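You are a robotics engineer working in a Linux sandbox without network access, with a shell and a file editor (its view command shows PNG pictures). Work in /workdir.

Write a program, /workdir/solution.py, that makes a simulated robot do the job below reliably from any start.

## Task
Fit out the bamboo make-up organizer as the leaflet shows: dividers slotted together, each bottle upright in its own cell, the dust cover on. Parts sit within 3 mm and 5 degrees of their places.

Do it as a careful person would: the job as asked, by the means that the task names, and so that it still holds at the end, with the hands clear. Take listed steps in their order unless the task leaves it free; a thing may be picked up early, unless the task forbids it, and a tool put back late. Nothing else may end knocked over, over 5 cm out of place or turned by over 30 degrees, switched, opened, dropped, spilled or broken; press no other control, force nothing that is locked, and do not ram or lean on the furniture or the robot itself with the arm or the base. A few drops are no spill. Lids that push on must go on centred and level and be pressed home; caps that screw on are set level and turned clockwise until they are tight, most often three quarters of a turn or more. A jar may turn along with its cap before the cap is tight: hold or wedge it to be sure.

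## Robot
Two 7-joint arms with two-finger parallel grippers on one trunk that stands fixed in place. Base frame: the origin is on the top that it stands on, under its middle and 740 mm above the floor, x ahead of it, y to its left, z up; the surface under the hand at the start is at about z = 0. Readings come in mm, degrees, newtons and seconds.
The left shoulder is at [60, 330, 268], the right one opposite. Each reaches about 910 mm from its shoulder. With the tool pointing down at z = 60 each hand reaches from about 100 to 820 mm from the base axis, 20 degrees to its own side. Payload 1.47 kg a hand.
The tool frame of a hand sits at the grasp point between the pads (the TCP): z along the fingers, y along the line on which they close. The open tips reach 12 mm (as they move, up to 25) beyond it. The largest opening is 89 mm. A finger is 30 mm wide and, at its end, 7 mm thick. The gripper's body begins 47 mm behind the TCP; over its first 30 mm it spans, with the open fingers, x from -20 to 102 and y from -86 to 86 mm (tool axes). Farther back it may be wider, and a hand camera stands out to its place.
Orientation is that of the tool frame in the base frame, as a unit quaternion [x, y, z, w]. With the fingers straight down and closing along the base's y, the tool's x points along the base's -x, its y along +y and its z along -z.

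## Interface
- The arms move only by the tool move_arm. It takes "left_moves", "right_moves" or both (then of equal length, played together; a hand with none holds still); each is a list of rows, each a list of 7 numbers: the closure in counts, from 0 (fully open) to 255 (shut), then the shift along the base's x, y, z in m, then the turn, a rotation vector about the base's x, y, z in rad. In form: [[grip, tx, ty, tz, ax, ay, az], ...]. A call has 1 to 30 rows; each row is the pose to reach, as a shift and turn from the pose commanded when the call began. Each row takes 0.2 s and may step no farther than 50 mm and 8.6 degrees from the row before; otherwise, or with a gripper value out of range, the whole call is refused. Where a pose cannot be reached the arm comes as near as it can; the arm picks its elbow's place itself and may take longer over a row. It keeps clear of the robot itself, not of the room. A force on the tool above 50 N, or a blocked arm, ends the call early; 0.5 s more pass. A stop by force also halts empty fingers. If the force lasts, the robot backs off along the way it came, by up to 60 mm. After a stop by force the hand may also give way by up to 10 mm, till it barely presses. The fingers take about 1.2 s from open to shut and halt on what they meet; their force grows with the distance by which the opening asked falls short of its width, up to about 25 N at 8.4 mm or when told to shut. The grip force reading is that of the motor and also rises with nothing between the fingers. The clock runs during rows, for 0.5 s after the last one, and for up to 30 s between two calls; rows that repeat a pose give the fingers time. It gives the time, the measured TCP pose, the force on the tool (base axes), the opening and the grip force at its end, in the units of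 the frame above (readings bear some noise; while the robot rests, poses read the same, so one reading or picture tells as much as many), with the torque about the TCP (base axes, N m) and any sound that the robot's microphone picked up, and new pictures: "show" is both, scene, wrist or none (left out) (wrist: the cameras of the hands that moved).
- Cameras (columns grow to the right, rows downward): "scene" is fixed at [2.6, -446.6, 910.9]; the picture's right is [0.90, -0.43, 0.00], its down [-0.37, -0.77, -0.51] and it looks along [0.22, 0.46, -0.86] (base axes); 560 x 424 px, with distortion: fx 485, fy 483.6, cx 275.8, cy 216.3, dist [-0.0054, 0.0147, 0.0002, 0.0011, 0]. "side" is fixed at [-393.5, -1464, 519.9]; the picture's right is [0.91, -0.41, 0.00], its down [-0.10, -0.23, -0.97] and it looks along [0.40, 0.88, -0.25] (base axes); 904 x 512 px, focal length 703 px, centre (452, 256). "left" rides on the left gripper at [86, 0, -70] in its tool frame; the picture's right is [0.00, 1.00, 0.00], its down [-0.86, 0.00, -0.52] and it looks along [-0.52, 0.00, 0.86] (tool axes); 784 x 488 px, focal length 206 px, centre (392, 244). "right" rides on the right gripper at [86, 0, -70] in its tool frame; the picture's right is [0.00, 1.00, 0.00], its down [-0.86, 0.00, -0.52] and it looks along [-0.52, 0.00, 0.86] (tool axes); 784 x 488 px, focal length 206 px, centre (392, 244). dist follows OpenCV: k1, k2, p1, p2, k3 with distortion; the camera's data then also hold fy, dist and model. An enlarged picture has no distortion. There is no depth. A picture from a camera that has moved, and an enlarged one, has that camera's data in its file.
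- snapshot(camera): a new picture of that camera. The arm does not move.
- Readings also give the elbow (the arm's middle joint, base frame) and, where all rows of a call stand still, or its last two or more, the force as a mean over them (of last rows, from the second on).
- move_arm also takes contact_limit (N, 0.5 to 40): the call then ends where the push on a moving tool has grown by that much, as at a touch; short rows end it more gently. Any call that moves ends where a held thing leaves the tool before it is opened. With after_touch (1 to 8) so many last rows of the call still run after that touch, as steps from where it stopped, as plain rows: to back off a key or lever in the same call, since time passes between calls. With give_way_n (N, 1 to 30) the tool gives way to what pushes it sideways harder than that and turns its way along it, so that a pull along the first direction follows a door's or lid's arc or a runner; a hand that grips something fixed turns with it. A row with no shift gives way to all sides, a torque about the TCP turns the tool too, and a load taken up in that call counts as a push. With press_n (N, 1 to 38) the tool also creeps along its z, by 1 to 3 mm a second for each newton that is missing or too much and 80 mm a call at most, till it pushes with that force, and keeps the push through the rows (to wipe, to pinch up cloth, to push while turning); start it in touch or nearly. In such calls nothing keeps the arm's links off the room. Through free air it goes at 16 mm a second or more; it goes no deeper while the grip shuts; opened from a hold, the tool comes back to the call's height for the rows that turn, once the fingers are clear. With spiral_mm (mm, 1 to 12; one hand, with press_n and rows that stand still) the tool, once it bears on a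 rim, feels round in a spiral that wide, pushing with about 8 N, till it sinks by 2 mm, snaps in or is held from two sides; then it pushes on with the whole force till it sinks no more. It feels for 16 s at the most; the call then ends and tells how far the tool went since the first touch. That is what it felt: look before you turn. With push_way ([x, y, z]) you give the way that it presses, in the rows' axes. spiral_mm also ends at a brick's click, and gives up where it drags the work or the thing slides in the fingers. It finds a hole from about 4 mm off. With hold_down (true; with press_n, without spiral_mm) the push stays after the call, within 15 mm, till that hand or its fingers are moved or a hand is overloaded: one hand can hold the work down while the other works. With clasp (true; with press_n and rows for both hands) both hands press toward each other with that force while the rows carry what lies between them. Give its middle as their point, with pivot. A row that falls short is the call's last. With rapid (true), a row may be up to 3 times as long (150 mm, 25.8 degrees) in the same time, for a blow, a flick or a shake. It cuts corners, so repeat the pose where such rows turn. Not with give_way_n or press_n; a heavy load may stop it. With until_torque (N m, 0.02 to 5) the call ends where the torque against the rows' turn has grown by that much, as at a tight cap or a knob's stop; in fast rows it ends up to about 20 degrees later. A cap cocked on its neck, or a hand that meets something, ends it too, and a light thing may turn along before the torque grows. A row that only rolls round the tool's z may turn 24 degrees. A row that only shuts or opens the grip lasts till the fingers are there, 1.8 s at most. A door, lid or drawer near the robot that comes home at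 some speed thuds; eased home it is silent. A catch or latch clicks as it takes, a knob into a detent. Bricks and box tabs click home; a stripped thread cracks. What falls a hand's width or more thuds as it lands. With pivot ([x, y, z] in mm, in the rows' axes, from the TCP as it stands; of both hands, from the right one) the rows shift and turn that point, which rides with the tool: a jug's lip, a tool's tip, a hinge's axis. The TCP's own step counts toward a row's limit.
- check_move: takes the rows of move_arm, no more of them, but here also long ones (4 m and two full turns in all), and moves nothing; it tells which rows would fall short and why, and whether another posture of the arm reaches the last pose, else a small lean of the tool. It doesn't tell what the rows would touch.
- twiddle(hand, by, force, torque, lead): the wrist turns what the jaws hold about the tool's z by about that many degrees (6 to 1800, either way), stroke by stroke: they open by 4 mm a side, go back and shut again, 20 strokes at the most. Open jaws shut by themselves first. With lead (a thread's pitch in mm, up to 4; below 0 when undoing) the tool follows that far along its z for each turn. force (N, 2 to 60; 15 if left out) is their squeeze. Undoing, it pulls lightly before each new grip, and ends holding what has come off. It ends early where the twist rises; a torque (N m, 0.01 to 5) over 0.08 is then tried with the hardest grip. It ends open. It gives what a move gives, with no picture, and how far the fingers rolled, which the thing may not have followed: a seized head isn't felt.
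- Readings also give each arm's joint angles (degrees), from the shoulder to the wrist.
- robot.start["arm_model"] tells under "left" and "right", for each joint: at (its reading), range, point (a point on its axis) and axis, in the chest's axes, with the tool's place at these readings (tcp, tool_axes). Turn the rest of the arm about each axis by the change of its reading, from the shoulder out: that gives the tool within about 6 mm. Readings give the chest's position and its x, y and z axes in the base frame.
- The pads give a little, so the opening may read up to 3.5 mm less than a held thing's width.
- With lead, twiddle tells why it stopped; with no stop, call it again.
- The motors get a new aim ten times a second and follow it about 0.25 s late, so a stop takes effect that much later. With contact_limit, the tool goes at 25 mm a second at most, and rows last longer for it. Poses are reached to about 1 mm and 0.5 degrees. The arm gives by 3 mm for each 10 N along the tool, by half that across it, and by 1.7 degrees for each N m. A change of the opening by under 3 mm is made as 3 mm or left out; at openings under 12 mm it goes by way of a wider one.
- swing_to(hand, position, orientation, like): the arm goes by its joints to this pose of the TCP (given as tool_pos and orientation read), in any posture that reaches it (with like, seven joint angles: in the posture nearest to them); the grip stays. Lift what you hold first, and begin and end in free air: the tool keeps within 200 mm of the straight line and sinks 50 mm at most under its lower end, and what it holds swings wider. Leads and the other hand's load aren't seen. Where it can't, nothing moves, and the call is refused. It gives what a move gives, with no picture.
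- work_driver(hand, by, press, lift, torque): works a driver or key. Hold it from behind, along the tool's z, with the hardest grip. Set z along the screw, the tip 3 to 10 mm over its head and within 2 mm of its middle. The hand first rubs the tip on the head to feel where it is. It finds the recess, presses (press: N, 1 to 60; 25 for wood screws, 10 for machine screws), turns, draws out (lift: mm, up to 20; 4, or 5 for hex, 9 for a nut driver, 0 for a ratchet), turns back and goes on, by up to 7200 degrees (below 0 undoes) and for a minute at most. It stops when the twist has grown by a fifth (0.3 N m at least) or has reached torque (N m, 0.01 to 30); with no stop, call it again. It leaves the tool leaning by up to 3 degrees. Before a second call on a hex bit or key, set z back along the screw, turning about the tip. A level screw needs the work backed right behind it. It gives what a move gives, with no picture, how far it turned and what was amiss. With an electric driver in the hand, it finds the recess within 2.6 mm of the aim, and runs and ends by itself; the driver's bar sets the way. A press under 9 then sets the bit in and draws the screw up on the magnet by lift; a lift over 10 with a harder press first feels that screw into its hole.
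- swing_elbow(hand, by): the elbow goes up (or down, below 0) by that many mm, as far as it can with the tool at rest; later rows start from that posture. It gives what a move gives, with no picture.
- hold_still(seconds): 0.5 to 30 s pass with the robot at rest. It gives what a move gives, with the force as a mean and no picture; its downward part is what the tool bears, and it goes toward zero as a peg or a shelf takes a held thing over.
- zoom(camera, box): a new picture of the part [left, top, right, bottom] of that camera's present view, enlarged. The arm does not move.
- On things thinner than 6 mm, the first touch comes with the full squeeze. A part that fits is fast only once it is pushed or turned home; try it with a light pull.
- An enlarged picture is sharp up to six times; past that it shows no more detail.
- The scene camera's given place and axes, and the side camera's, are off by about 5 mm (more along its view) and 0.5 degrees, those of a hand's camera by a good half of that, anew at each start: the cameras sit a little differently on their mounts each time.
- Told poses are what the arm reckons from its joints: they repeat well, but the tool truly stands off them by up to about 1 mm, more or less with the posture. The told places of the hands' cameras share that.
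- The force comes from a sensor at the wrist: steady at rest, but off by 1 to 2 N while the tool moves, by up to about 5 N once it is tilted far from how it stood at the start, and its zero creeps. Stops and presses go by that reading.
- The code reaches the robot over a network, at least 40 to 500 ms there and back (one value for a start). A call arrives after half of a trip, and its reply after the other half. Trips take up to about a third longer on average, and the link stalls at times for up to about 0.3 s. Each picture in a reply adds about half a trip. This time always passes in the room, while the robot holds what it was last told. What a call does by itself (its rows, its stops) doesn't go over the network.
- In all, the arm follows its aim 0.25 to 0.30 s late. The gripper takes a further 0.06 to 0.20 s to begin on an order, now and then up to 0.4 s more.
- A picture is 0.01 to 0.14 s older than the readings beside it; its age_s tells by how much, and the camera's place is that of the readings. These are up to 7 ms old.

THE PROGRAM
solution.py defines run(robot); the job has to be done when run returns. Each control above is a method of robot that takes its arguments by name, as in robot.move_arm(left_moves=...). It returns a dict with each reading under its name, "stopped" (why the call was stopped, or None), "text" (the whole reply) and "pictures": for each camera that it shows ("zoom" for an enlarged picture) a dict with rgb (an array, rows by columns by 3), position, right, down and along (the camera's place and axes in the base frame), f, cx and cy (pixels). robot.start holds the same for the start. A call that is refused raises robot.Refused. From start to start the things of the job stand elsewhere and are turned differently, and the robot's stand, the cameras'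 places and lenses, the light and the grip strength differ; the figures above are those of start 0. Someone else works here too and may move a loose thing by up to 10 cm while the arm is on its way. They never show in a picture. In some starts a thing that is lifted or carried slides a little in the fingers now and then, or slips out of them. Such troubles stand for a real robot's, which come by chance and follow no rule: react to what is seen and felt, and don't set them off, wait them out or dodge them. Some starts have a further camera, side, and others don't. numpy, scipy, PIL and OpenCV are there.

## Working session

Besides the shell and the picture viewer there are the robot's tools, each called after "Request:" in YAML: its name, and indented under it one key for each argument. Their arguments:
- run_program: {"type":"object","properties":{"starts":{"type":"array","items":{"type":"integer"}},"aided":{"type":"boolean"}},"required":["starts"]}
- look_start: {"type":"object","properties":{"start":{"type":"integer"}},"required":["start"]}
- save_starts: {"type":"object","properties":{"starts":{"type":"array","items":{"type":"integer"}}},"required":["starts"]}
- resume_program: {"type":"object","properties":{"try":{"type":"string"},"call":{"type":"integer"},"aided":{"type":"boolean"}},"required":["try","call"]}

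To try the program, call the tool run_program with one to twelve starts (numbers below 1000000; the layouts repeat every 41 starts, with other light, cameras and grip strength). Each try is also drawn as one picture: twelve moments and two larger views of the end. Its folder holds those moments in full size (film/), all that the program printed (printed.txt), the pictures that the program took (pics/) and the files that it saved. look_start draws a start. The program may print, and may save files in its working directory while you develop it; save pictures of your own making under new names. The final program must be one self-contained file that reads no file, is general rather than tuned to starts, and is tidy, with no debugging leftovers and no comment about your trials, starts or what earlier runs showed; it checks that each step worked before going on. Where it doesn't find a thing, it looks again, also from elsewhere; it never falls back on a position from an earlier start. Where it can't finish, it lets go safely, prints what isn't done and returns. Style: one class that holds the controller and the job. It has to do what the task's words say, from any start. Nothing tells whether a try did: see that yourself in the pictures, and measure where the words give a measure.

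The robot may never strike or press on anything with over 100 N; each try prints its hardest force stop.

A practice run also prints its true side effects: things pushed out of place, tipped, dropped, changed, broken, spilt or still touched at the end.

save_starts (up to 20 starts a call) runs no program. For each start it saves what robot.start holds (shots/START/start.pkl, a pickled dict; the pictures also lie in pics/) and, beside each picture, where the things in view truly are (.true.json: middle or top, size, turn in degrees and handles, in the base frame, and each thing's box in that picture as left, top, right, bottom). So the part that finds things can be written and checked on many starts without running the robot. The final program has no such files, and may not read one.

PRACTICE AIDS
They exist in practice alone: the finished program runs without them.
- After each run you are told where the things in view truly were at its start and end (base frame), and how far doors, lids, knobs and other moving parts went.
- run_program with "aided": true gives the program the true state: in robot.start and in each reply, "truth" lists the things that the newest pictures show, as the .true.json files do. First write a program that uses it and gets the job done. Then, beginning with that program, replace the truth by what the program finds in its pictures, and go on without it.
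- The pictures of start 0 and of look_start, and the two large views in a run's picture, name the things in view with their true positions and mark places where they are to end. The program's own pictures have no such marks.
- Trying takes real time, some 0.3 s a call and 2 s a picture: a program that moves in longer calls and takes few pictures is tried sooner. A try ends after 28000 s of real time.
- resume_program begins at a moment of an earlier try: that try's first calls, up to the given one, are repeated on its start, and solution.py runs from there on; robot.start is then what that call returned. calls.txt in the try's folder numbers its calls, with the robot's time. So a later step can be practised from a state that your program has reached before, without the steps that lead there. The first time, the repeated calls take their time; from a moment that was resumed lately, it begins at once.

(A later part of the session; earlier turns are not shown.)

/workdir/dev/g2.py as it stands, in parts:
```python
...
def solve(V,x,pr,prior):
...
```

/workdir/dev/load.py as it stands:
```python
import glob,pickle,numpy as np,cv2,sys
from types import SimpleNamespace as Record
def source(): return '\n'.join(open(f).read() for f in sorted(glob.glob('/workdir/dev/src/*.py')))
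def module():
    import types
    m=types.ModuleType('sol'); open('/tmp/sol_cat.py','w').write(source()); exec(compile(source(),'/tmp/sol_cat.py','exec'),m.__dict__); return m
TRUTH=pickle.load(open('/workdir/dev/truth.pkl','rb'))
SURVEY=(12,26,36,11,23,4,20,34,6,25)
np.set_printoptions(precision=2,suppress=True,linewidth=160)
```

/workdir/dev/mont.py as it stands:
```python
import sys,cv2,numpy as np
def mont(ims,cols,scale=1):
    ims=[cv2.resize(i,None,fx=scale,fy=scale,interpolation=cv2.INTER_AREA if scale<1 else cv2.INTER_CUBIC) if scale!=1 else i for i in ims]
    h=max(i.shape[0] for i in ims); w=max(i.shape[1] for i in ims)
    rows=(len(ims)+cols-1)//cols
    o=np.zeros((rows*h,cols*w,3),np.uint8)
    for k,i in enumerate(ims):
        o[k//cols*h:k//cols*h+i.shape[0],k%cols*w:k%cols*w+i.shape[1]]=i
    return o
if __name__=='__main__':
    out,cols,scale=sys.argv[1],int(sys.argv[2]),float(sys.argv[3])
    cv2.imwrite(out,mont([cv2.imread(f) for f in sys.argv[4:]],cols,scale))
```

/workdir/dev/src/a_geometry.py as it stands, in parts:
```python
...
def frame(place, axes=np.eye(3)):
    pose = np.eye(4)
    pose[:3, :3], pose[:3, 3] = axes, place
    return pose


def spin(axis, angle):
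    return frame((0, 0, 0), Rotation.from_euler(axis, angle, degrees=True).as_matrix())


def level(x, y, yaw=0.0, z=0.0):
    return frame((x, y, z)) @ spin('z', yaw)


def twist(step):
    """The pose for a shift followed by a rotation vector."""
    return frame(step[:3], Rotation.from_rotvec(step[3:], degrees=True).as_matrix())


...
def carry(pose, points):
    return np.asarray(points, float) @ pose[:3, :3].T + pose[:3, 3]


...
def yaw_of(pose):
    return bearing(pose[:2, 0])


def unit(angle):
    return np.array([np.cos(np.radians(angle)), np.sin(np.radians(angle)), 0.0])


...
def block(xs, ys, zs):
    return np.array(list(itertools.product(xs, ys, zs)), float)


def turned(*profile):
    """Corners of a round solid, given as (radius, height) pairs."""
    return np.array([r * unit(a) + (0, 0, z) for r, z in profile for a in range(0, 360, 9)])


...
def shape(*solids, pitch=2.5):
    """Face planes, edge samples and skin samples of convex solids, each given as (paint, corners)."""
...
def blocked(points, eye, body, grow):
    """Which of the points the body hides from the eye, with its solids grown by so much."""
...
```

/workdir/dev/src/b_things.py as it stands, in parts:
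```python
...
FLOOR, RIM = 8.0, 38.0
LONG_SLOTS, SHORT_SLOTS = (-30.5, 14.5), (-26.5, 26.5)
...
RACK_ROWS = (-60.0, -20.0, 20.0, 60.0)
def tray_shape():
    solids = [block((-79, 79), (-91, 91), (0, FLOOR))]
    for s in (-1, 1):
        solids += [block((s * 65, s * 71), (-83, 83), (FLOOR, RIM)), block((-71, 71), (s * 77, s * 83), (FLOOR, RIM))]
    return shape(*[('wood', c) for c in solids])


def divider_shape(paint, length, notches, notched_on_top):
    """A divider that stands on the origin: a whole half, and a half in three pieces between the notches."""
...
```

View /tmp/m.png

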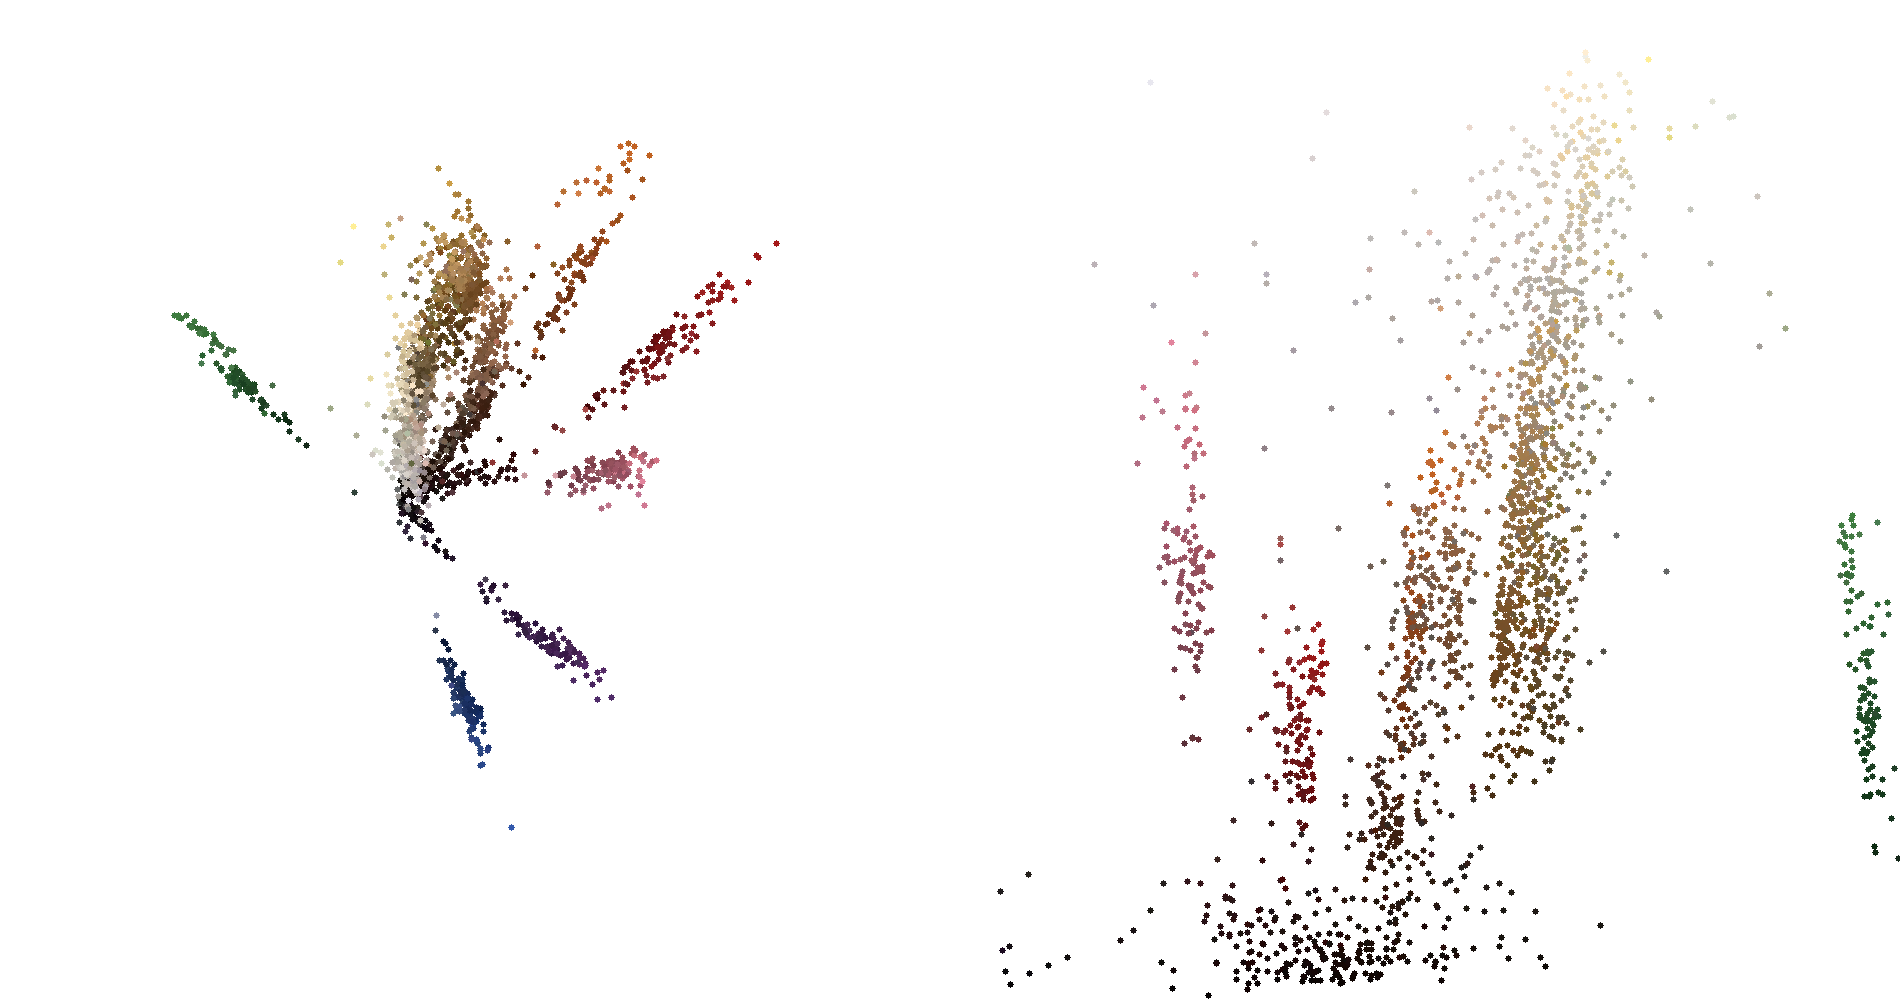

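```bash
cd /workdir; cat >> dev/src/b_things.py <<'E'

TRAY = tray_shape()
RIBS = shape(*[('wood', block((x + s * 3.5, x + s * 6.5), (e * 74, e * 77), (FLOOR, RIM)))
               for x in LONG_SLOTS for s in (-1, 1) for e in (-1, 1)])
LONG = divider_shape('walnut', 153, SHORT_SLOTS, True)
SHORT = divider_shape('maple', 129, LONG_SLOTS, False)
RACK = shape(*[(paint, block((-half, half), (y - 2.5, y + 2.5), (FLOOR, RIM))) for y, (paint, half)
               in zip(RACK_ROWS, [('walnut', 76)] * 2 + [('maple', 64)] * 2)])
HOLDER = shape(('dark', block((-40, 40), (-75, 75), (0, FLOOR))))
KNOB = shape(('wood', turned((12, 87), (12, 109))))
COVER = shape(('clear', block((-75, 75), (-87, 87), (0, 87))), ('wood', turned((12, 87), (12, 109))))
LEAFLET = shape(('paper', np.array([(x, y, z) for x in (-210, 210) for y, z in ((-96, 0), (38, 265), (40, 264))])),
                pitch=8)
PILLAR = shape(('robot', turned((63, 0), (63, 10))), ('robot', turned((48, 0), (48, 160), (62, 330))), pitch=5)
POST = shape(('robot', turned((50, 0), (50, 48))), ('robot', block((-120, 70), (-28, 28), (90, 112))),
             ('robot', np.vstack([turned((22, 0)), turned((22, 600)) - (140, 0, 0)])), pitch=5)

# Ranges of hue, saturation and lightness, from CIE Lab.
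ANY_HUE = (-180, 180)
PAINTS = {
    'cream': ((70, 92), (13, 30), (35, 90)), 'beige': ((56, 68), (30, 56), (25, 68)),
    'brown': ((38, 56), (25, 62), (6, 38)), 'pink': ((-2, 16), (28, 65), (25, 70)),
    'red': ((22, 37), (62, 130), (12, 45)), 'purple': ((-54, -36), (45, 110), (6, 35)),
    'blue': ((-80, -66), (45, 100), (10, 45)), 'orange': ((45, 61), (64, 95), (20, 62)),
    'green': ((135, 151), (35, 80), (14, 55)), 'gold': ((70, 98), (35, 80), (18, 95)),
    'wood': ((68, 83), (40, 70), (20, 75)), 'maple': ((77, 100), (14, 48), (25, 95)),
    'walnut': ((35, 62), (20, 60), (4, 45)), 'black': (ANY_HUE, (0, 200), (0, 14)),
    'white': (ANY_HUE, (0, 15), (62, 100)), 'paper': (ANY_HUE, (0, 14), (60, 100)),
}


# ---------------------------------------------------------------- the hand

def tip_reach(opening):
    """How far the fingertips reach beyond the TCP."""
    return np.interp(opening, (40, 70, 89), (25, 19, 12))


def hand_blocks(opening):
    """The hand as boxes in the tool frame, each as its lower and upper corner."""
    inner, tip = opening / 2, tip_reach(opening)
    boxes = [((-38, -55, -150), (38, 55, -47)), ((-60, -40, -122), (0, 40, -80)),
             ((38, -20, -102), (108, 20, -60)), ((-55, -55, -300), (55, 55, -150))]
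    for near, far, top, bottom in ((0, 8, tip - 4, tip), (0, 15, tip - 45, tip - 4), (0, 30, tip - 65, tip - 45),
                                   (0, max(64 - inner, 42), -75, tip - 60)):
        boxes += [((-15, inner + near, top), (15, inner + far, bottom)),
                  ((-15, -inner - far, top), (15, -inner - near, bottom))]
    return np.array(boxes, float)

E
cat > dev/src/c_vision.py <<'E'

# ---------------------------------------------------------------- pictures

def eye_of(view):
    return view.told @ view.mount.pose


def project(view, points):
    """Pixel places and depths of points in the base frame."""
    local = carry(inv(eye_of(view)), points)
    depth = np.maximum(local[..., 2], 1.0)
    return view.centre + view.focal * local[..., :2] / depth[..., None], depth


def cached(view, key, make):
    if key not in view.cache:
        view.cache[key] = make()
    return view.cache[key]


def colours(view, octave):
    if octave == 0:
        return cached(view, 0, lambda: cv2.GaussianBlur(view.rgb.astype(np.float32), (0, 0), 0.8))
    return cached(view, octave, lambda: cv2.pyrDown(colours(view, octave - 1)))


def slopes(view, octave):
    """The colour gradient's products xx, xy and yy."""
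    def make():
        gx, gy = (cv2.Sobel(colours(view, octave), cv2.CV_32F, *d, scale=1 / 8) for d in ((1, 0), (0, 1)))
        return np.dstack([(gx * gx).mean(2), (gx * gy).mean(2), (gy * gy).mean(2)])
    return cached(view, ('slopes', octave), make)


def likeness(view, paint):
    """For each pixel, from 0 to 1, how well it matches the paint."""
    def tones():
        light, a, b = cv2.split(cv2.cvtColor(colours(view, 0) / 255, cv2.COLOR_RGB2Lab))
        return np.degrees(np.arctan2(b, a)), 100 * np.hypot(a, b) / (light + 16), light

    def make():
        match = np.float32(1)
        for tone, (low, high), soft in zip(cached(view, 'tones', tones), PAINTS[paint], (7, 8, 10)):
            match = match * np.clip(1 - np.maximum(low - tone, tone - high) / soft, 0, 1)
        return match
    return cached(view, paint, make)


def uncovered(view):
    """1 where the picture is free of the camera's own hand, else 0."""
    def make():
        mask = np.zeros(view.rgb.shape[:2], np.float32)
        mask[2:-2, 2:-2] = 1
        boxes = hand_blocks(view.opening)
        for low, high in [((-38, -55, -58), (38, 55, -47)), *boxes[4:]]:
            pixels, _ = project(view, carry(view.tool, block(*zip(np.subtract(low, 0.7), np.add(high, 0.7)))))
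            cv2.fillConvexPoly(mask, cv2.convexHull(pixels.clip(-2e4, 2e4).round().astype(np.int32)), 0)
        return mask
    return cached(view, 'uncovered', make)


def sample(image, pixels, octave=0):
    """The image's values at the pixel places, which may have any leading shape."""
    spots = pixels.reshape(-1, 2) / 2 ** octave
    count = len(spots)
    spots = np.vstack([spots, np.zeros((1024 - count % 1024, 2))]).clip(-9e3, 9e3).astype(np.float32)
    values = cv2.remap(image, spots.reshape(-1, 1024, 2), None, cv2.INTER_LINEAR)
    return values.reshape(len(spots), -1)[:count].reshape(pixels.shape[:-1] + image.shape[2:])


def in_sight(view, points, others, body=None):
    """Which points nothing hides; the edge of the picture and the hand are left to `uncovered`."""
    eye, seen = eye_of(view)[:3, 3], np.ones(len(points), bool)
    for other, grow in [(o, 1.0) for o in others] + [(body, -0.15)] * (body is not None):
        seen[seen] = ~blocked(points[seen], eye, other, grow)
    return seen


def outline(view, body, others):
    """Places, directions and lengths of the body's silhouette and crease samples that face the camera."""
    edges = body.shape.edges
    rays = carry(inv(body.pose), eye_of(view)[:3, 3]) - edges[:, :3]
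    one, two = (edges[:, 6:9] * rays).sum(1), (edges[:, 9:12] * rays).sum(1)
    crease = (edges[:, 6:9] * edges[:, 9:12]).sum(1) < 0.5
    edges = edges[(one * two < 0) | (crease & (one > 0))]
    points = carry(body.pose, edges[:, :3])
    seen = in_sight(view, points, others, body)
    return points[seen], edges[seen, 3:6] @ body.pose[:3, :3].T, edges[seen, 12]


def skin_in_sight(view, body, others):
    """Places and paints of some skin samples that face the camera."""
    points = carry(body.pose, body.shape.skin[:, :3])
    rays = eye_of(view)[:3, 3] - points
    facing = ((body.shape.skin[:, 3:] @ body.pose[:3, :3].T) * rays).sum(1) / norm(rays, axis=1)
    picks = np.flatnonzero((facing > 0.3) & np.isin(body.shape.paints, list(PAINTS)))
    picks = picks[::1 + len(picks) // 150]
    picks = picks[in_sight(view, points[picks], others, body)]
    return points[picks], body.shape.paints[picks]


def across(view, points, directions):
    """Pixel places, depths and unit normals in the picture of edge samples."""
    pixels, depth = project(view, points)
    along = project(view, points + directions)[0] - pixels
    along /= np.maximum(norm(along, axis=-1, keepdims=True), 1e-9)
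    return pixels, depth, along[..., ::-1] * (-1, 1)


def octave_for(view, depth, size):
    """The octave of the picture in which a pixel spans about so many mm."""
    return int(np.clip(np.round(np.log2(size * view.focal / np.median(depth))), 0, 5))


def rate_shifts(body, shifts, views, others, step):
    """For each shift of the body, from 0 to 1, how well edges and colours in the views bear it out."""
    edge_sum = edge_count = paint_sum = paint_count = 1e-6
    for view in views:
        points, directions, lengths = outline(view, body, others)
        thin = 1 + len(points) // 160
        points, directions, lengths = points[::thin], directions[::thin], lengths[::thin]
        if len(points) < 5:
            continue
        pixels, depth, normals = across(view, points + shifts[:, None], directions)
        octave = octave_for(view, depth, step / 2)
        xx, xy, yy = np.moveaxis(sample(slopes(view, octave), pixels, octave), -1, 0)
        over = np.maximum(xx * normals[..., 0] ** 2 + 2 * xy * normals.prod(-1) + yy * normals[..., 1] ** 2, 0)
        strength = np.maximum(np.sqrt(over) - np.sqrt(np.maximum(xx + yy - over, 0)), 0)
        weight = sample(uncovered(view), pixels) * lengths / lengths.sum()
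        edge_sum = edge_sum + (weight * strength / (strength + 4)).sum(1)
        edge_count = edge_count + weight.sum(1)
        points, paints = skin_in_sight(view, body, others)
        for paint in set(paints):
            pixels, _ = project(view, points[paints == paint] + shifts[:, None])
            weight = sample(uncovered(view), pixels) / len(points)
            paint_sum = paint_sum + (weight * sample(likeness(view, paint), pixels)).sum(1)
            paint_count = paint_count + weight.sum(1)
    floor = np.full(len(shifts), 0.6)
    return 0.7 * edge_sum / np.maximum(edge_count, floor) + 0.3 * paint_sum / np.maximum(paint_count, floor)


def search(form, poses, views, others, span, step):
    """Each pose at its best level shift within the span, as (rating, pose), the best first."""
    line = np.arange(-(span // step), span // step + 1) * step
    shifts = block(line, line, [0])
    shifts = shifts[norm(shifts, axis=1) <= span + step / 2]
    found = []
    for pose in poses:
        ratings = rate_shifts(Record(shape=form, pose=pose), shifts, views, others, step)
        found.append((ratings.max(), frame(shifts[ratings.argmax()]) @ pose))
    return sorted(found, key=lambda pair: -pair[0])


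def nearest_edges(view, pixels, normals, depth, reach):
    """Offset along the normal, in pixels, and strength of the clearest edge within the reach."""
    octave = octave_for(view, depth, reach / 4)
    scale = 2 ** octave
    width = np.maximum(reach * view.focal / depth / scale, 1.2)[:, None]
    steps = np.arange(-np.ceil(width.max()) - 1.5, np.ceil(width.max()) + 1.6, 0.5)
    line = pixels[:, None] + scale * steps[:, None] * normals[:, None]
    along = scale * normals[:, None, ::-1] * (1, -1)
    profile = sum(sample(colours(view, octave), line + k * along, octave) for k in (-1.5, -0.5, 0.5, 1.5)) / 4
    slope, steps = norm(profile[:, 2:] - profile[:, :-2], axis=2) / np.sqrt(3), steps[1:-1]
    before, here, after, steps = slope[:, :-2], slope[:, 1:-1], slope[:, 2:], steps[1:-1]
    peaks = np.where((here >= before) & (here > after), here, 0)
    best = np.arange(len(pixels)), (np.sqrt(peaks) * np.exp(-0.5 * (steps / width) ** 2)).argmax(1)
    bend = np.minimum(before[best] - 2 * here[best] + after[best], -1e-6)
    return scale * (steps[best[1]] + 0.25 * np.clip((before[best] - after[best]) / bend, -2, 2)), peaks[best]


def fit(body, views, others, freedom, reach=4.0, axes=np.eye(3), mount=None):
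    """Moves the body till its edges lie on those in the views, and tells which share of them then does.

    The freedom gives how far it may plausibly shift along and turn about the axes. With a mount, the place of
    the camera on its hand is fitted too.
    """
    spread = np.maximum(np.r_[freedom, (3, 3, 3, 0.5, 0.5, 0.5) if mount else ()], 1e-5)
    moved, share = np.zeros(len(spread)), 0.0
    for near in np.geomspace(reach, 0.5, 7):
        pivot = frame(carry(body.pose, body.shape.middle), axes)
        rows, misses, weights, met, total = [], [], [], 0.0, 0.0
        for view in views:
            points, directions, lengths = outline(view, body, others)
            inside = sample(uncovered(view), project(view, points)[0]) > 0.99
            points, directions, lengths = points[inside], directions[inside], lengths[inside]
            if len(points) < 5:
                continue
            pixels, depth, normals = across(view, points, directions)
            offset, strength = nearest_edges(view, pixels, normals, depth, near)
            eye, grain = eye_of(view), depth / view.focal
            push = np.c_[normals, -(normals * (pixels - view.centre)).sum(1) / view.focal] @ eye[:3, :3].T
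            row = [sign * np.c_[push @ at[:3, :3], np.radians(np.cross(points - at[:3, 3], push)) @ at[:3, :3]]
                   for sign, at in [(1, pivot)] + [(-1, eye)] * bool(mount)]
            miss, slack = offset * grain, np.maximum(near, 1.2 * grain)
            rows.append(np.hstack(row))
            misses.append(miss)
            weights.append(lengths / 5 * strength / (strength + 4) / (1 + (2 * miss / slack) ** 2) ** 2
                           / (0.04 + (0.4 * grain) ** 2))
            met += lengths[(abs(miss) < 1.3 * slack) & (strength > 1.5)].sum()
            total += lengths.sum()
        if total < 30:
            return 0.0
        rows, misses, weights = np.vstack(rows), np.hstack(misses), np.hstack(weights)
        change = np.linalg.solve(rows.T @ (rows * weights[:, None]) + np.diag(spread ** -2),
                                 rows.T @ (weights * misses) - moved / spread ** 2)
        moved += change
        body.pose = pivot @ twist(change[:6]) @ inv(pivot) @ body.pose
        if mount:
            mount.pose = mount.pose @ twist(change[6:])
        share = met / total
    return share


def colour_spots(paints, height, radius, views, others, count):
    """The likeliest places on the table for a patch of these paints, seen at this height."""
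    pitch = max(4.0, radius / 5)
    xs, ys = np.arange(-200, 800, pitch), np.arange(-750, 750, pitch)
    grid = block(xs, ys, [height])
    total, seen = np.zeros(len(grid), np.float32), np.zeros(len(grid), np.float32)
    for view in views:
        pixels, depth = project(view, grid)
        weight = sample(uncovered(view), pixels) * (depth < 700)
        match = weight * sum(sample(likeness(view, paint), pixels) for paint in paints).clip(0, 1)
        hits = np.flatnonzero(match > 0.05)
        match[hits] *= in_sight(view, grid[hits], others)
        total, seen = total + match, seen + weight
    mean = (total / np.maximum(seen, 1)).reshape(len(xs), len(ys)).astype(np.float32)
    patch = cv2.GaussianBlur(mean, (0, 0), 0.6 * radius / pitch) - cv2.GaussianBlur(mean, (0, 0), 1.5 * radius / pitch)
    patch, spots = patch.ravel(), []
    while len(spots) < count and patch.max() > 0.03:
        spots.append(grid[patch.argmax(), :2])
        patch[norm(grid[:, :2] - spots[-1], axis=1) < 1.6 * radius] = 0
    return spots

E
cat >> dev/load.py <<'E'
def mkview(S,v,mounts,reading=None,hand=None):
    from scipy.spatial.transform import Rotation as R
    r=reading or v['reading']; h=hand or v['cam']
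    told=S.frame(v['position'],R.from_matrix(np.array([v['right'],v['down'],v['along']]).T).as_matrix())
    tool=S.frame(r[h+'_tool_pos'],R.from_quat(r[h+'_orientation']).as_matrix())
    return Record(rgb=v['rgb'],told=told,mount=mounts[h],focal=v['f'],centre=np.array([v['cx'],v['cy']])-.5,tool=tool,opening=r[h+'_opening'],cache={},hand=h,tag=v.get('tag'))
def newmounts(): return {h:Record(pose=np.eye(4)) for h in('left','right')}
def overlay(S,view,bodies,others=(),scale=1,col=(0,255,0),im=None):
    if im is None:
        im=view.rgb[...,::-1].copy(); m=S.uncovered(view)<.5; im[m]=im[m]*.7+(0,0,60)
        im=cv2.resize(im,None,fx=scale,fy=scale,interpolation=cv2.INTER_CUBIC)
    for b in bodies:
        P,T,L=S.outline(view,b,[o for o in others if o is not b]); uv,d=S.project(view,P)
        for u in ((uv+.5)*scale).astype(int):
            if 0<=u[0]<im.shape[1] and 0<=u[1]<im.shape[0]: im[u[1],u[0]]=col
    return im
def true_of(s,word): return [t for t in TRUTH[s] if word in t['name']]
E
cat > dev/c3.py <<'E'
import sys,time; sys.path.insert(0,'/workdir/dev')
from load import *
from mont import mont
S=module(); globals().update(S.__dict__)
ims=[]
for s in map(int,sys.argv[1:]):
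    r=pickle.load(open(f'/workdir/shots/{s}/start.pkl','rb')); M=newmounts()
    V=[mkview(S,r['pictures'][h],M,r,h) for h in('left','right')]
    t0=time.time()
    poses=[level(*(620*unit(b))[:2],b-90+d) for b in(-30,-10,10,30) for d in range(-60,61,5)]
    F=search(LEAFLET,poses,V,[],150,15)
    res=[]
    for sc,p in F[:4]:
        sc2,p=search(LEAFLET,[p@spin('z',d) for d in(-2,0,2)],V,[],18,6)[0]
        b=Record(shape=LEAFLET,pose=p); q=fit(b,V,[],(20,20,0,0,0,5),8); res.append((q,sc,sc2,b))
    res.sort(key=lambda x:-x[2]); q,sc,sc2,b=res[0]
    t=true_of(s,'leaflet')
    print(s,'%.2f %.2f %.2f'%(q,sc,sc2),b.pose[:2,3],'%.1f'%yaw_of(b.pose),(t[0]['centre'],t[0]['yaw']) if t else '','%.1fs'%(time.time()-t0),[round(x[2],2) for x in res])
    ims+=[cv2.dilate(overlay(S,v,[b]),None) for v in V]
cv2.imwrite('/tmp/m.png',mont(ims[:12],4,.6))
E
python3 dev/c3.py 12 22 26 31 25 15
```

```text
12 0.86 0.77 0.81 [630.63 -91.45] -91.6 ([628.0, -90.0, 133.0], -91.0) 2.3s [np.float64(0.81), np.float64(0.76), np.float64(0.6), np.float64(0.59)]
22 0.92 0.81 0.83 [659.78  27.91] -46.7 ([658.0, 26.0, 133.0], -47.0) 2.0s [np.float64(0.83), np.float64(0.82), np.float64(0.82), np.float64(0.82)]
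26 0.66 0.75 0.72 [539.07 -62.9 ] -89.1 ([537.0, -60.0, 133.0], -89.0) 1.9s [np.float64(0.72), np.float64(0.65), np.float64(0.58), np.float64(0.57)]
31 0.86 0.78 0.82 [669.06 -55.69] -82.1 ([667.0, -52.0, 133.0], -82.0) 1.9s [np.float64(0.82), np.float64(0.81), np.float64(0.68), np.float64(0.58)]
25 0.83 0.75 0.75 [ 595.31 -131.49] -92.0 ([589.0, -129.0, 133.0], -91.0) 1.9s [np.float64(0.75), np.float64(0.74), np.float64(0.61), np.float64(0.61)]
15 0.81 0.79 0.79 [ 662.45 -210.49] -91.6 ([664.0, -209.0, 133.0], -91.0) 2.1s [np.float64(0.79), np.float64(0.78), np.float64(0.78), np.float64(0.77)]
```

View /tmp/m.png

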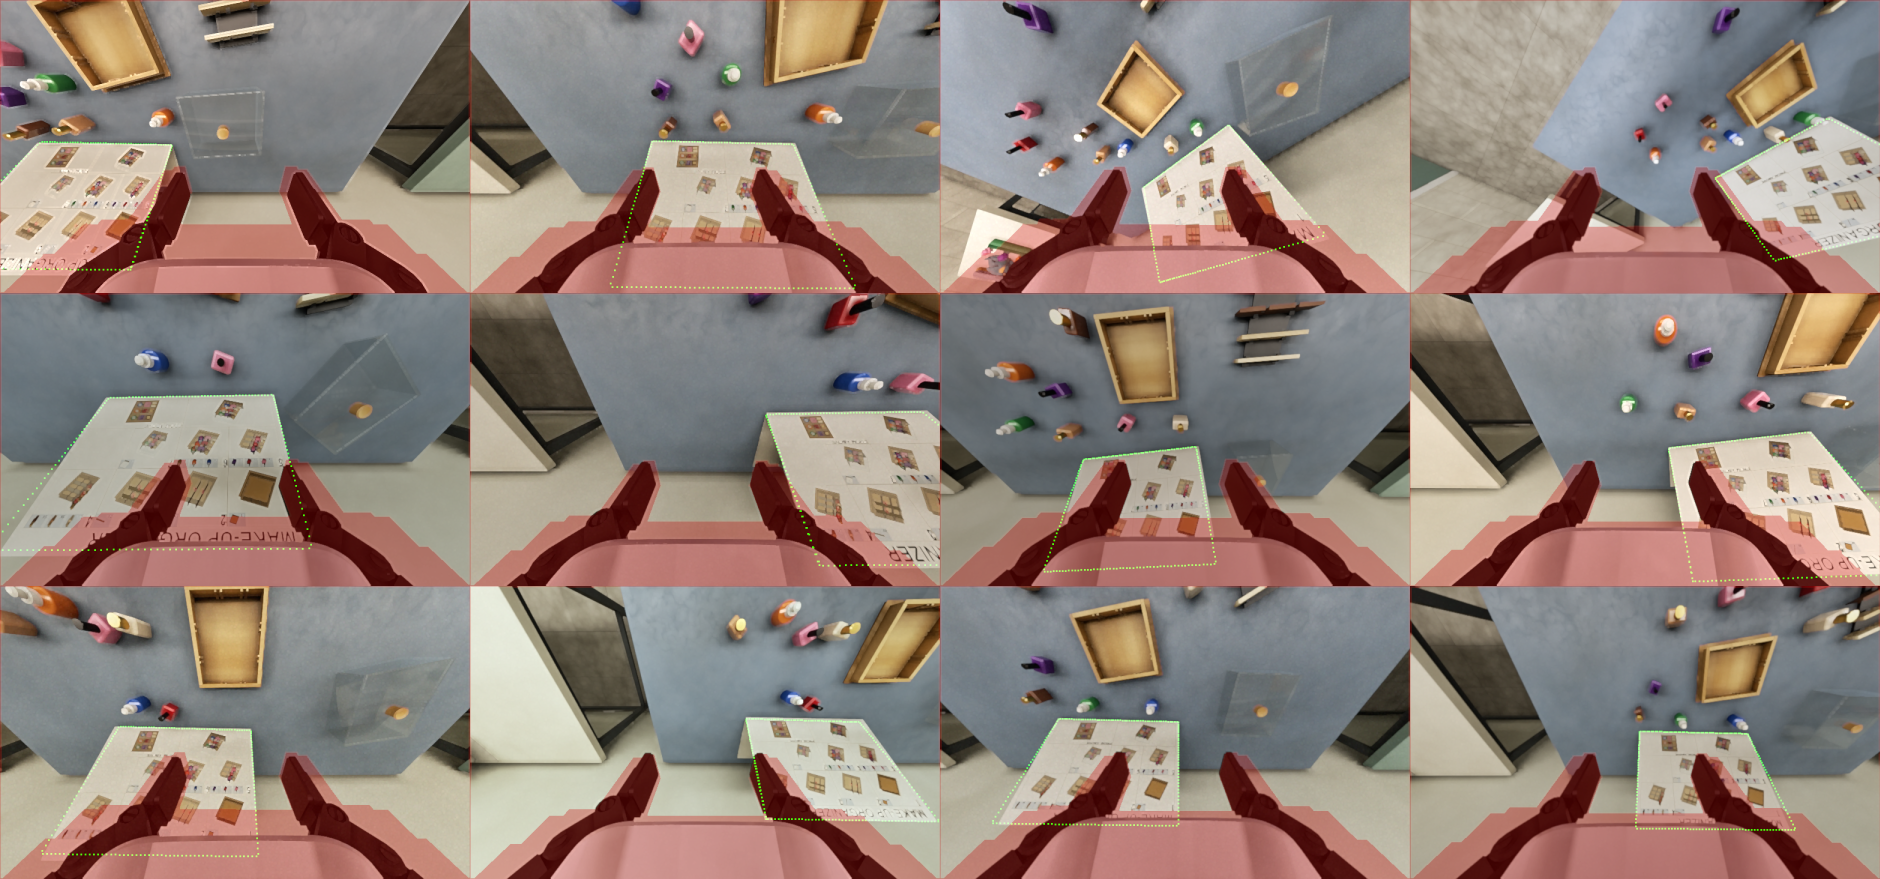

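```bash
cd /workdir
cat > dev/c3.py <<'E'
import sys,time; sys.path.insert(0,'/workdir/dev')
from load import *
from mont import mont
S=module(); globals().update(S.__dict__)
ims=[]
WALL=shape(('plaster',block((-600,600),(0,1),(0,1))),pitch=10)
for s in map(int,sys.argv[1:]):
    r=pickle.load(open(f'/workdir/shots/{s}/start.pkl','rb')); M=newmounts()
    V=[mkview(S,r['pictures'][h],M,r,h) for h in('left','right')]
    t0=time.time()
    poses=[level(*(620*unit(b))[:2],b-90+d) for b in(-30,-10,10,30) for d in range(-60,61,5)]
    F=search(LEAFLET,poses,V,[],150,15)
    res=[]
    for sc,p in F[:4]:
        sc2,p=search(LEAFLET,[p@spin('z',d) for d in(-2,0,2)],V,[],18,6)[0]
        b=Record(shape=LEAFLET,pose=p); q=fit(b,V,[],(20,20,0,0,0,5),8); res.append((q,sc,sc2,b))
    res.sort(key=lambda x:-x[2]); q,sc,sc2,b=res[0]
    t=true_of(s,'leaflet')
    best=[]
    for d in range(-12,13):
        p=b.pose@spin('z',d); off=np.arange(90,220,5)
        rt=rate_shifts(Record(shape=WALL,pose=p),off[:,None]*p[:3,1],V,[b],10); best.append((rt.max(),d,off[rt.argmax()],p))
    w=max(best,key=lambda x:x[0]); wb=Record(shape=WALL,pose=w[3]@frame((0,w[2],0)))
    print(s,'%.2f %.2f %.2f'%(q,sc,sc2),b.pose[:2,3],'%.1f'%yaw_of(b.pose),(np.array(t[0]['centre'][:2])-b.pose[:2,3]).round(),) if t else print(s,'%.2f %.2f %.2f'%(q,sc,sc2),b.pose[:2,3],'%.1f'%yaw_of(b.pose)),
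    print('     wall %.2f'%w[0],w[1],w[2],'yaw %.0f dist %.0f'%(yaw_of(wb.pose),wb.pose[:3,3]@wb.pose[:3,1]), 'hands',np.round(r['left_tool_pos']),np.round(r['right_tool_pos']))
    ims+=[cv2.dilate(overlay(S,v,[b,wb]),None) for v in V]
cv2.imwrite('/tmp/m.png',mont(ims[:12],4,.6))
E
python3 dev/c3.py $(seq 0 39) | paste - -
```

```text
0 0.90 0.83 0.85 [696.93 -41.51] -89.5	     wall 0.41 0 140 yaw -89 dist 837 hands [382.  86. 338.] [ 407. -277.  280.]
1 0.97 0.78 0.81 [ 696.13 -102.68] -86.7 [-5. -0.]	     wall 0.42 -3 145 yaw -90 dist 841 hands [360. 152. 351.] [ 437. -152.  294.]
2 0.85 0.79 0.81 [647.91 -65.64] -90.0	     wall 0.44 2 210 yaw -88 dist 855 hands [489. 430. 268.] [384. -77. 307.]
3 0.79 0.82 0.82 [692.4 -63.5] -89.2 [-2. -0.]	     wall 0.43 -4 165 yaw -93 dist 860 hands [386.  67. 337.] [ 491. -319.  262.]
4 0.85 0.77 0.80 [ 693.55 -160.57] -87.9	     wall 0.29 -1 145 yaw -89 dist 835 hands [453.  94. 266.] [ 434. -330.  266.]
5 0.83 0.79 0.83 [ 679.64 -270.96] -89.8	     wall 0.37 9 215 yaw -81 dist 843 hands [390.  37. 289.] [ 388. -367.  300.]
6 0.87 0.82 0.80 [672.23  96.25] -91.0 [-1. -0.]	     wall 0.34 1 160 yaw -90 dist 832 hands [412. 483. 253.] [462. -36. 242.]
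7 0.88 0.81 0.82 [ 698.39 -114.44] -92.7	     wall 0.40 3 130 yaw -90 dist 828 hands [388.  48. 323.] [ 405. -347.  263.]
8 0.92 0.85 0.85 [694.86 -63.06] -89.9	     wall 0.38 0 130 yaw -90 dist 825 hands [372. 122. 305.] [ 426. -182.  291.]
9 0.84 0.80 0.81 [646.66 -14.99] -91.4 [-3.  3.]	     wall 0.39 1 145 yaw -90 dist 792 hands [375. 271. 311.] [ 448. -114.  267.]
10 0.92 0.76 0.80 [699.43 -70.17] -87.8	     wall 0.38 -2 140 yaw -90 dist 839 hands [371. 124. 315.] [ 378. -267.  294.]
11 0.82 0.80 0.81 [ 637.64 -117.53] -88.8	     wall 0.37 -2 150 yaw -91 dist 789 hands [388.  54. 286.] [ 351. -301.  326.]
12 0.86 0.77 0.81 [630.63 -91.45] -91.6 [-3.  1.]	     wall 0.42 9 215 yaw -83 dist 829 hands [422. 328. 279.] [ 440. -143.  252.]
13 0.62 0.83 0.79 [698.44 -54.64] -89.4	     wall 0.38 0 145 yaw -89 dist 843 hands [376. 108. 346.] [ 398. -236.  334.]
14 0.88 0.83 0.82 [679.47 -16.64] -93.3	     wall 0.41 3 155 yaw -90 dist 835 hands [417. 202. 319.] [380. -92. 345.]
15 0.81 0.79 0.79 [ 662.45 -210.49] -91.6 [2. 1.]	     wall 0.41 2 170 yaw -90 dist 831 hands [463.  -9. 327.] [ 404. -396.  341.]
16 0.94 0.82 0.87 [ 692.44 -106.93] -92.0	     wall 0.38 2 140 yaw -90 dist 832 hands [372. 124. 318.] [ 386. -255.  289.]
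17 0.83 0.79 0.79 [656.94 102.11] -96.6 [-1. -0.]	     wall 0.47 1 215 yaw -96 dist 859 hands [368. 135. 309.] [ 429. -173.  301.]
18 0.79 0.77 0.83 [677.87  -2.41] -87.7 [-4. -3.]	     wall 0.34 -2 165 yaw -90 dist 843 hands [345. 186. 339.] [ 436. -153.  270.]
19 0.86 0.81 0.83 [ 654.89 -115.71] -95.1	     wall 0.37 7 200 yaw -88 dist 851 hands [386.  69. 315.] [ 341. -192.  342.]
20 0.91 0.80 0.81 [688.33  17.23] -90.3 [-0.  2.]	     wall 0.40 1 150 yaw -89 dist 838 hands [362. 289. 350.] [463. -10. 274.]
21 0.91 0.73 0.74 [668.66  11.19] -86.4 [-5. -1.]	     wall 0.38 -3 175 yaw -89 dist 844 hands [404. 226. 316.] [383. -78. 301.]
22 0.92 0.81 0.83 [659.78  27.91] -46.7 [-2. -2.]	     wall 0.45 5 170 yaw -42 dist 630 hands [388. -54. 299.] [ 398. -516.  350.]
23 0.70 0.66 0.80 [697.54  40.72] -90.1 [-4. -1.]	     wall 0.39 0 140 yaw -90 dist 838 hands [400. 232. 298.] [532. -55. 269.]
24 0.73 0.84 0.81 [ 706.84 -140.75] -90.2 [-6. -1.]	     wall 0.38 0 130 yaw -90 dist 837 hands [462.  25. 284.] [ 364. -391.  343.]
25 0.83 0.75 0.75 [ 595.31 -131.49] -92.0 [-6.  2.]	     wall 0.38 3 135 yaw -89 dist 728 hands [390.  32. 277.] [ 390. -486.  339.]
26 0.66 0.75 0.72 [539.07 -62.9 ] -89.1 [-2.  3.]	     wall 0.44 0 145 yaw -89 dist 683 hands [460.  50. 258.] [ 417. -439.  255.]
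27 0.89 0.80 0.78 [701.25  91.28] -88.6	     wall 0.41 -1 135 yaw -90 dist 837 hands [416. 434. 251.] [461.  30. 340.]
28 0.85 0.81 0.85 [ 676.78 -115.17] -88.3 [2. 2.]	     wall 0.33 -1 155 yaw -89 dist 830 hands [388.  48. 311.] [ 405. -224.  287.]
29 0.86 0.72 0.77 [662.08 -39.43] -89.6	     wall 0.36 3 205 yaw -87 dist 864 hands [453. 225. 280.] [ 423. -187.  294.]
30 0.79 0.81 0.79 [ 700.96 -166.83] -89.9 [-6.  2.]	     wall 0.40 0 135 yaw -90 dist 836 hands [462. -11. 311.] [ 407. -481.  255.]
31 0.86 0.78 0.82 [669.06 -55.69] -82.1 [-2.  4.]	     wall 0.45 -8 165 yaw -90 dist 834 hands [386.  67. 287.] [ 458. -352.  260.]
32 0.90 0.80 0.83 [698.24 -22.35] -89.7 [-0. -3.]	     wall 0.37 0 135 yaw -90 dist 833 hands [369. 280. 336.] [390. -44. 277.]
33 0.91 0.80 0.86 [ 691.42 -175.48] -88.0	     wall 0.38 -2 150 yaw -90 dist 841 hands [391.  32. 316.] [ 420. -421.  242.]
34 0.73 0.78 0.78 [613.08  -3.18] -90.3 [-0. -3.]	     wall 0.36 1 170 yaw -89 dist 783 hands [434. 161. 270.] [ 364. -144.  338.]
35 0.96 0.84 0.83 [644.29 -95.99] -88.5	     wall 0.42 -1 145 yaw -90 dist 789 hands [376. 108. 335.] [ 339. -196.  347.]
36 0.78 0.74 0.79 [626.93 -72.91] -92.3 [-2. -2.]	     wall 0.47 1 175 yaw -91 dist 803 hands [463.   9. 310.] [ 487. -449.  298.]
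37 0.86 0.83 0.82 [697.95  48.95] -90.0	     wall 0.40 -1 140 yaw -91 dist 837 hands [406. 223. 313.] [387. -57. 337.]
38 0.85 0.79 0.80 [ 651.09 -145.5 ] -92.1 [-3.  1.]	     wall 0.34 3 140 yaw -89 dist 789 hands [460.  56. 220.] [ 352. -300.  330.]
39 0.86 0.70 0.84 [673.05  40.34] -97.8	     wall 0.37 11 190 yaw -87 dist 864 hands [393. 291. 313.] [381. -90. 307.]
```

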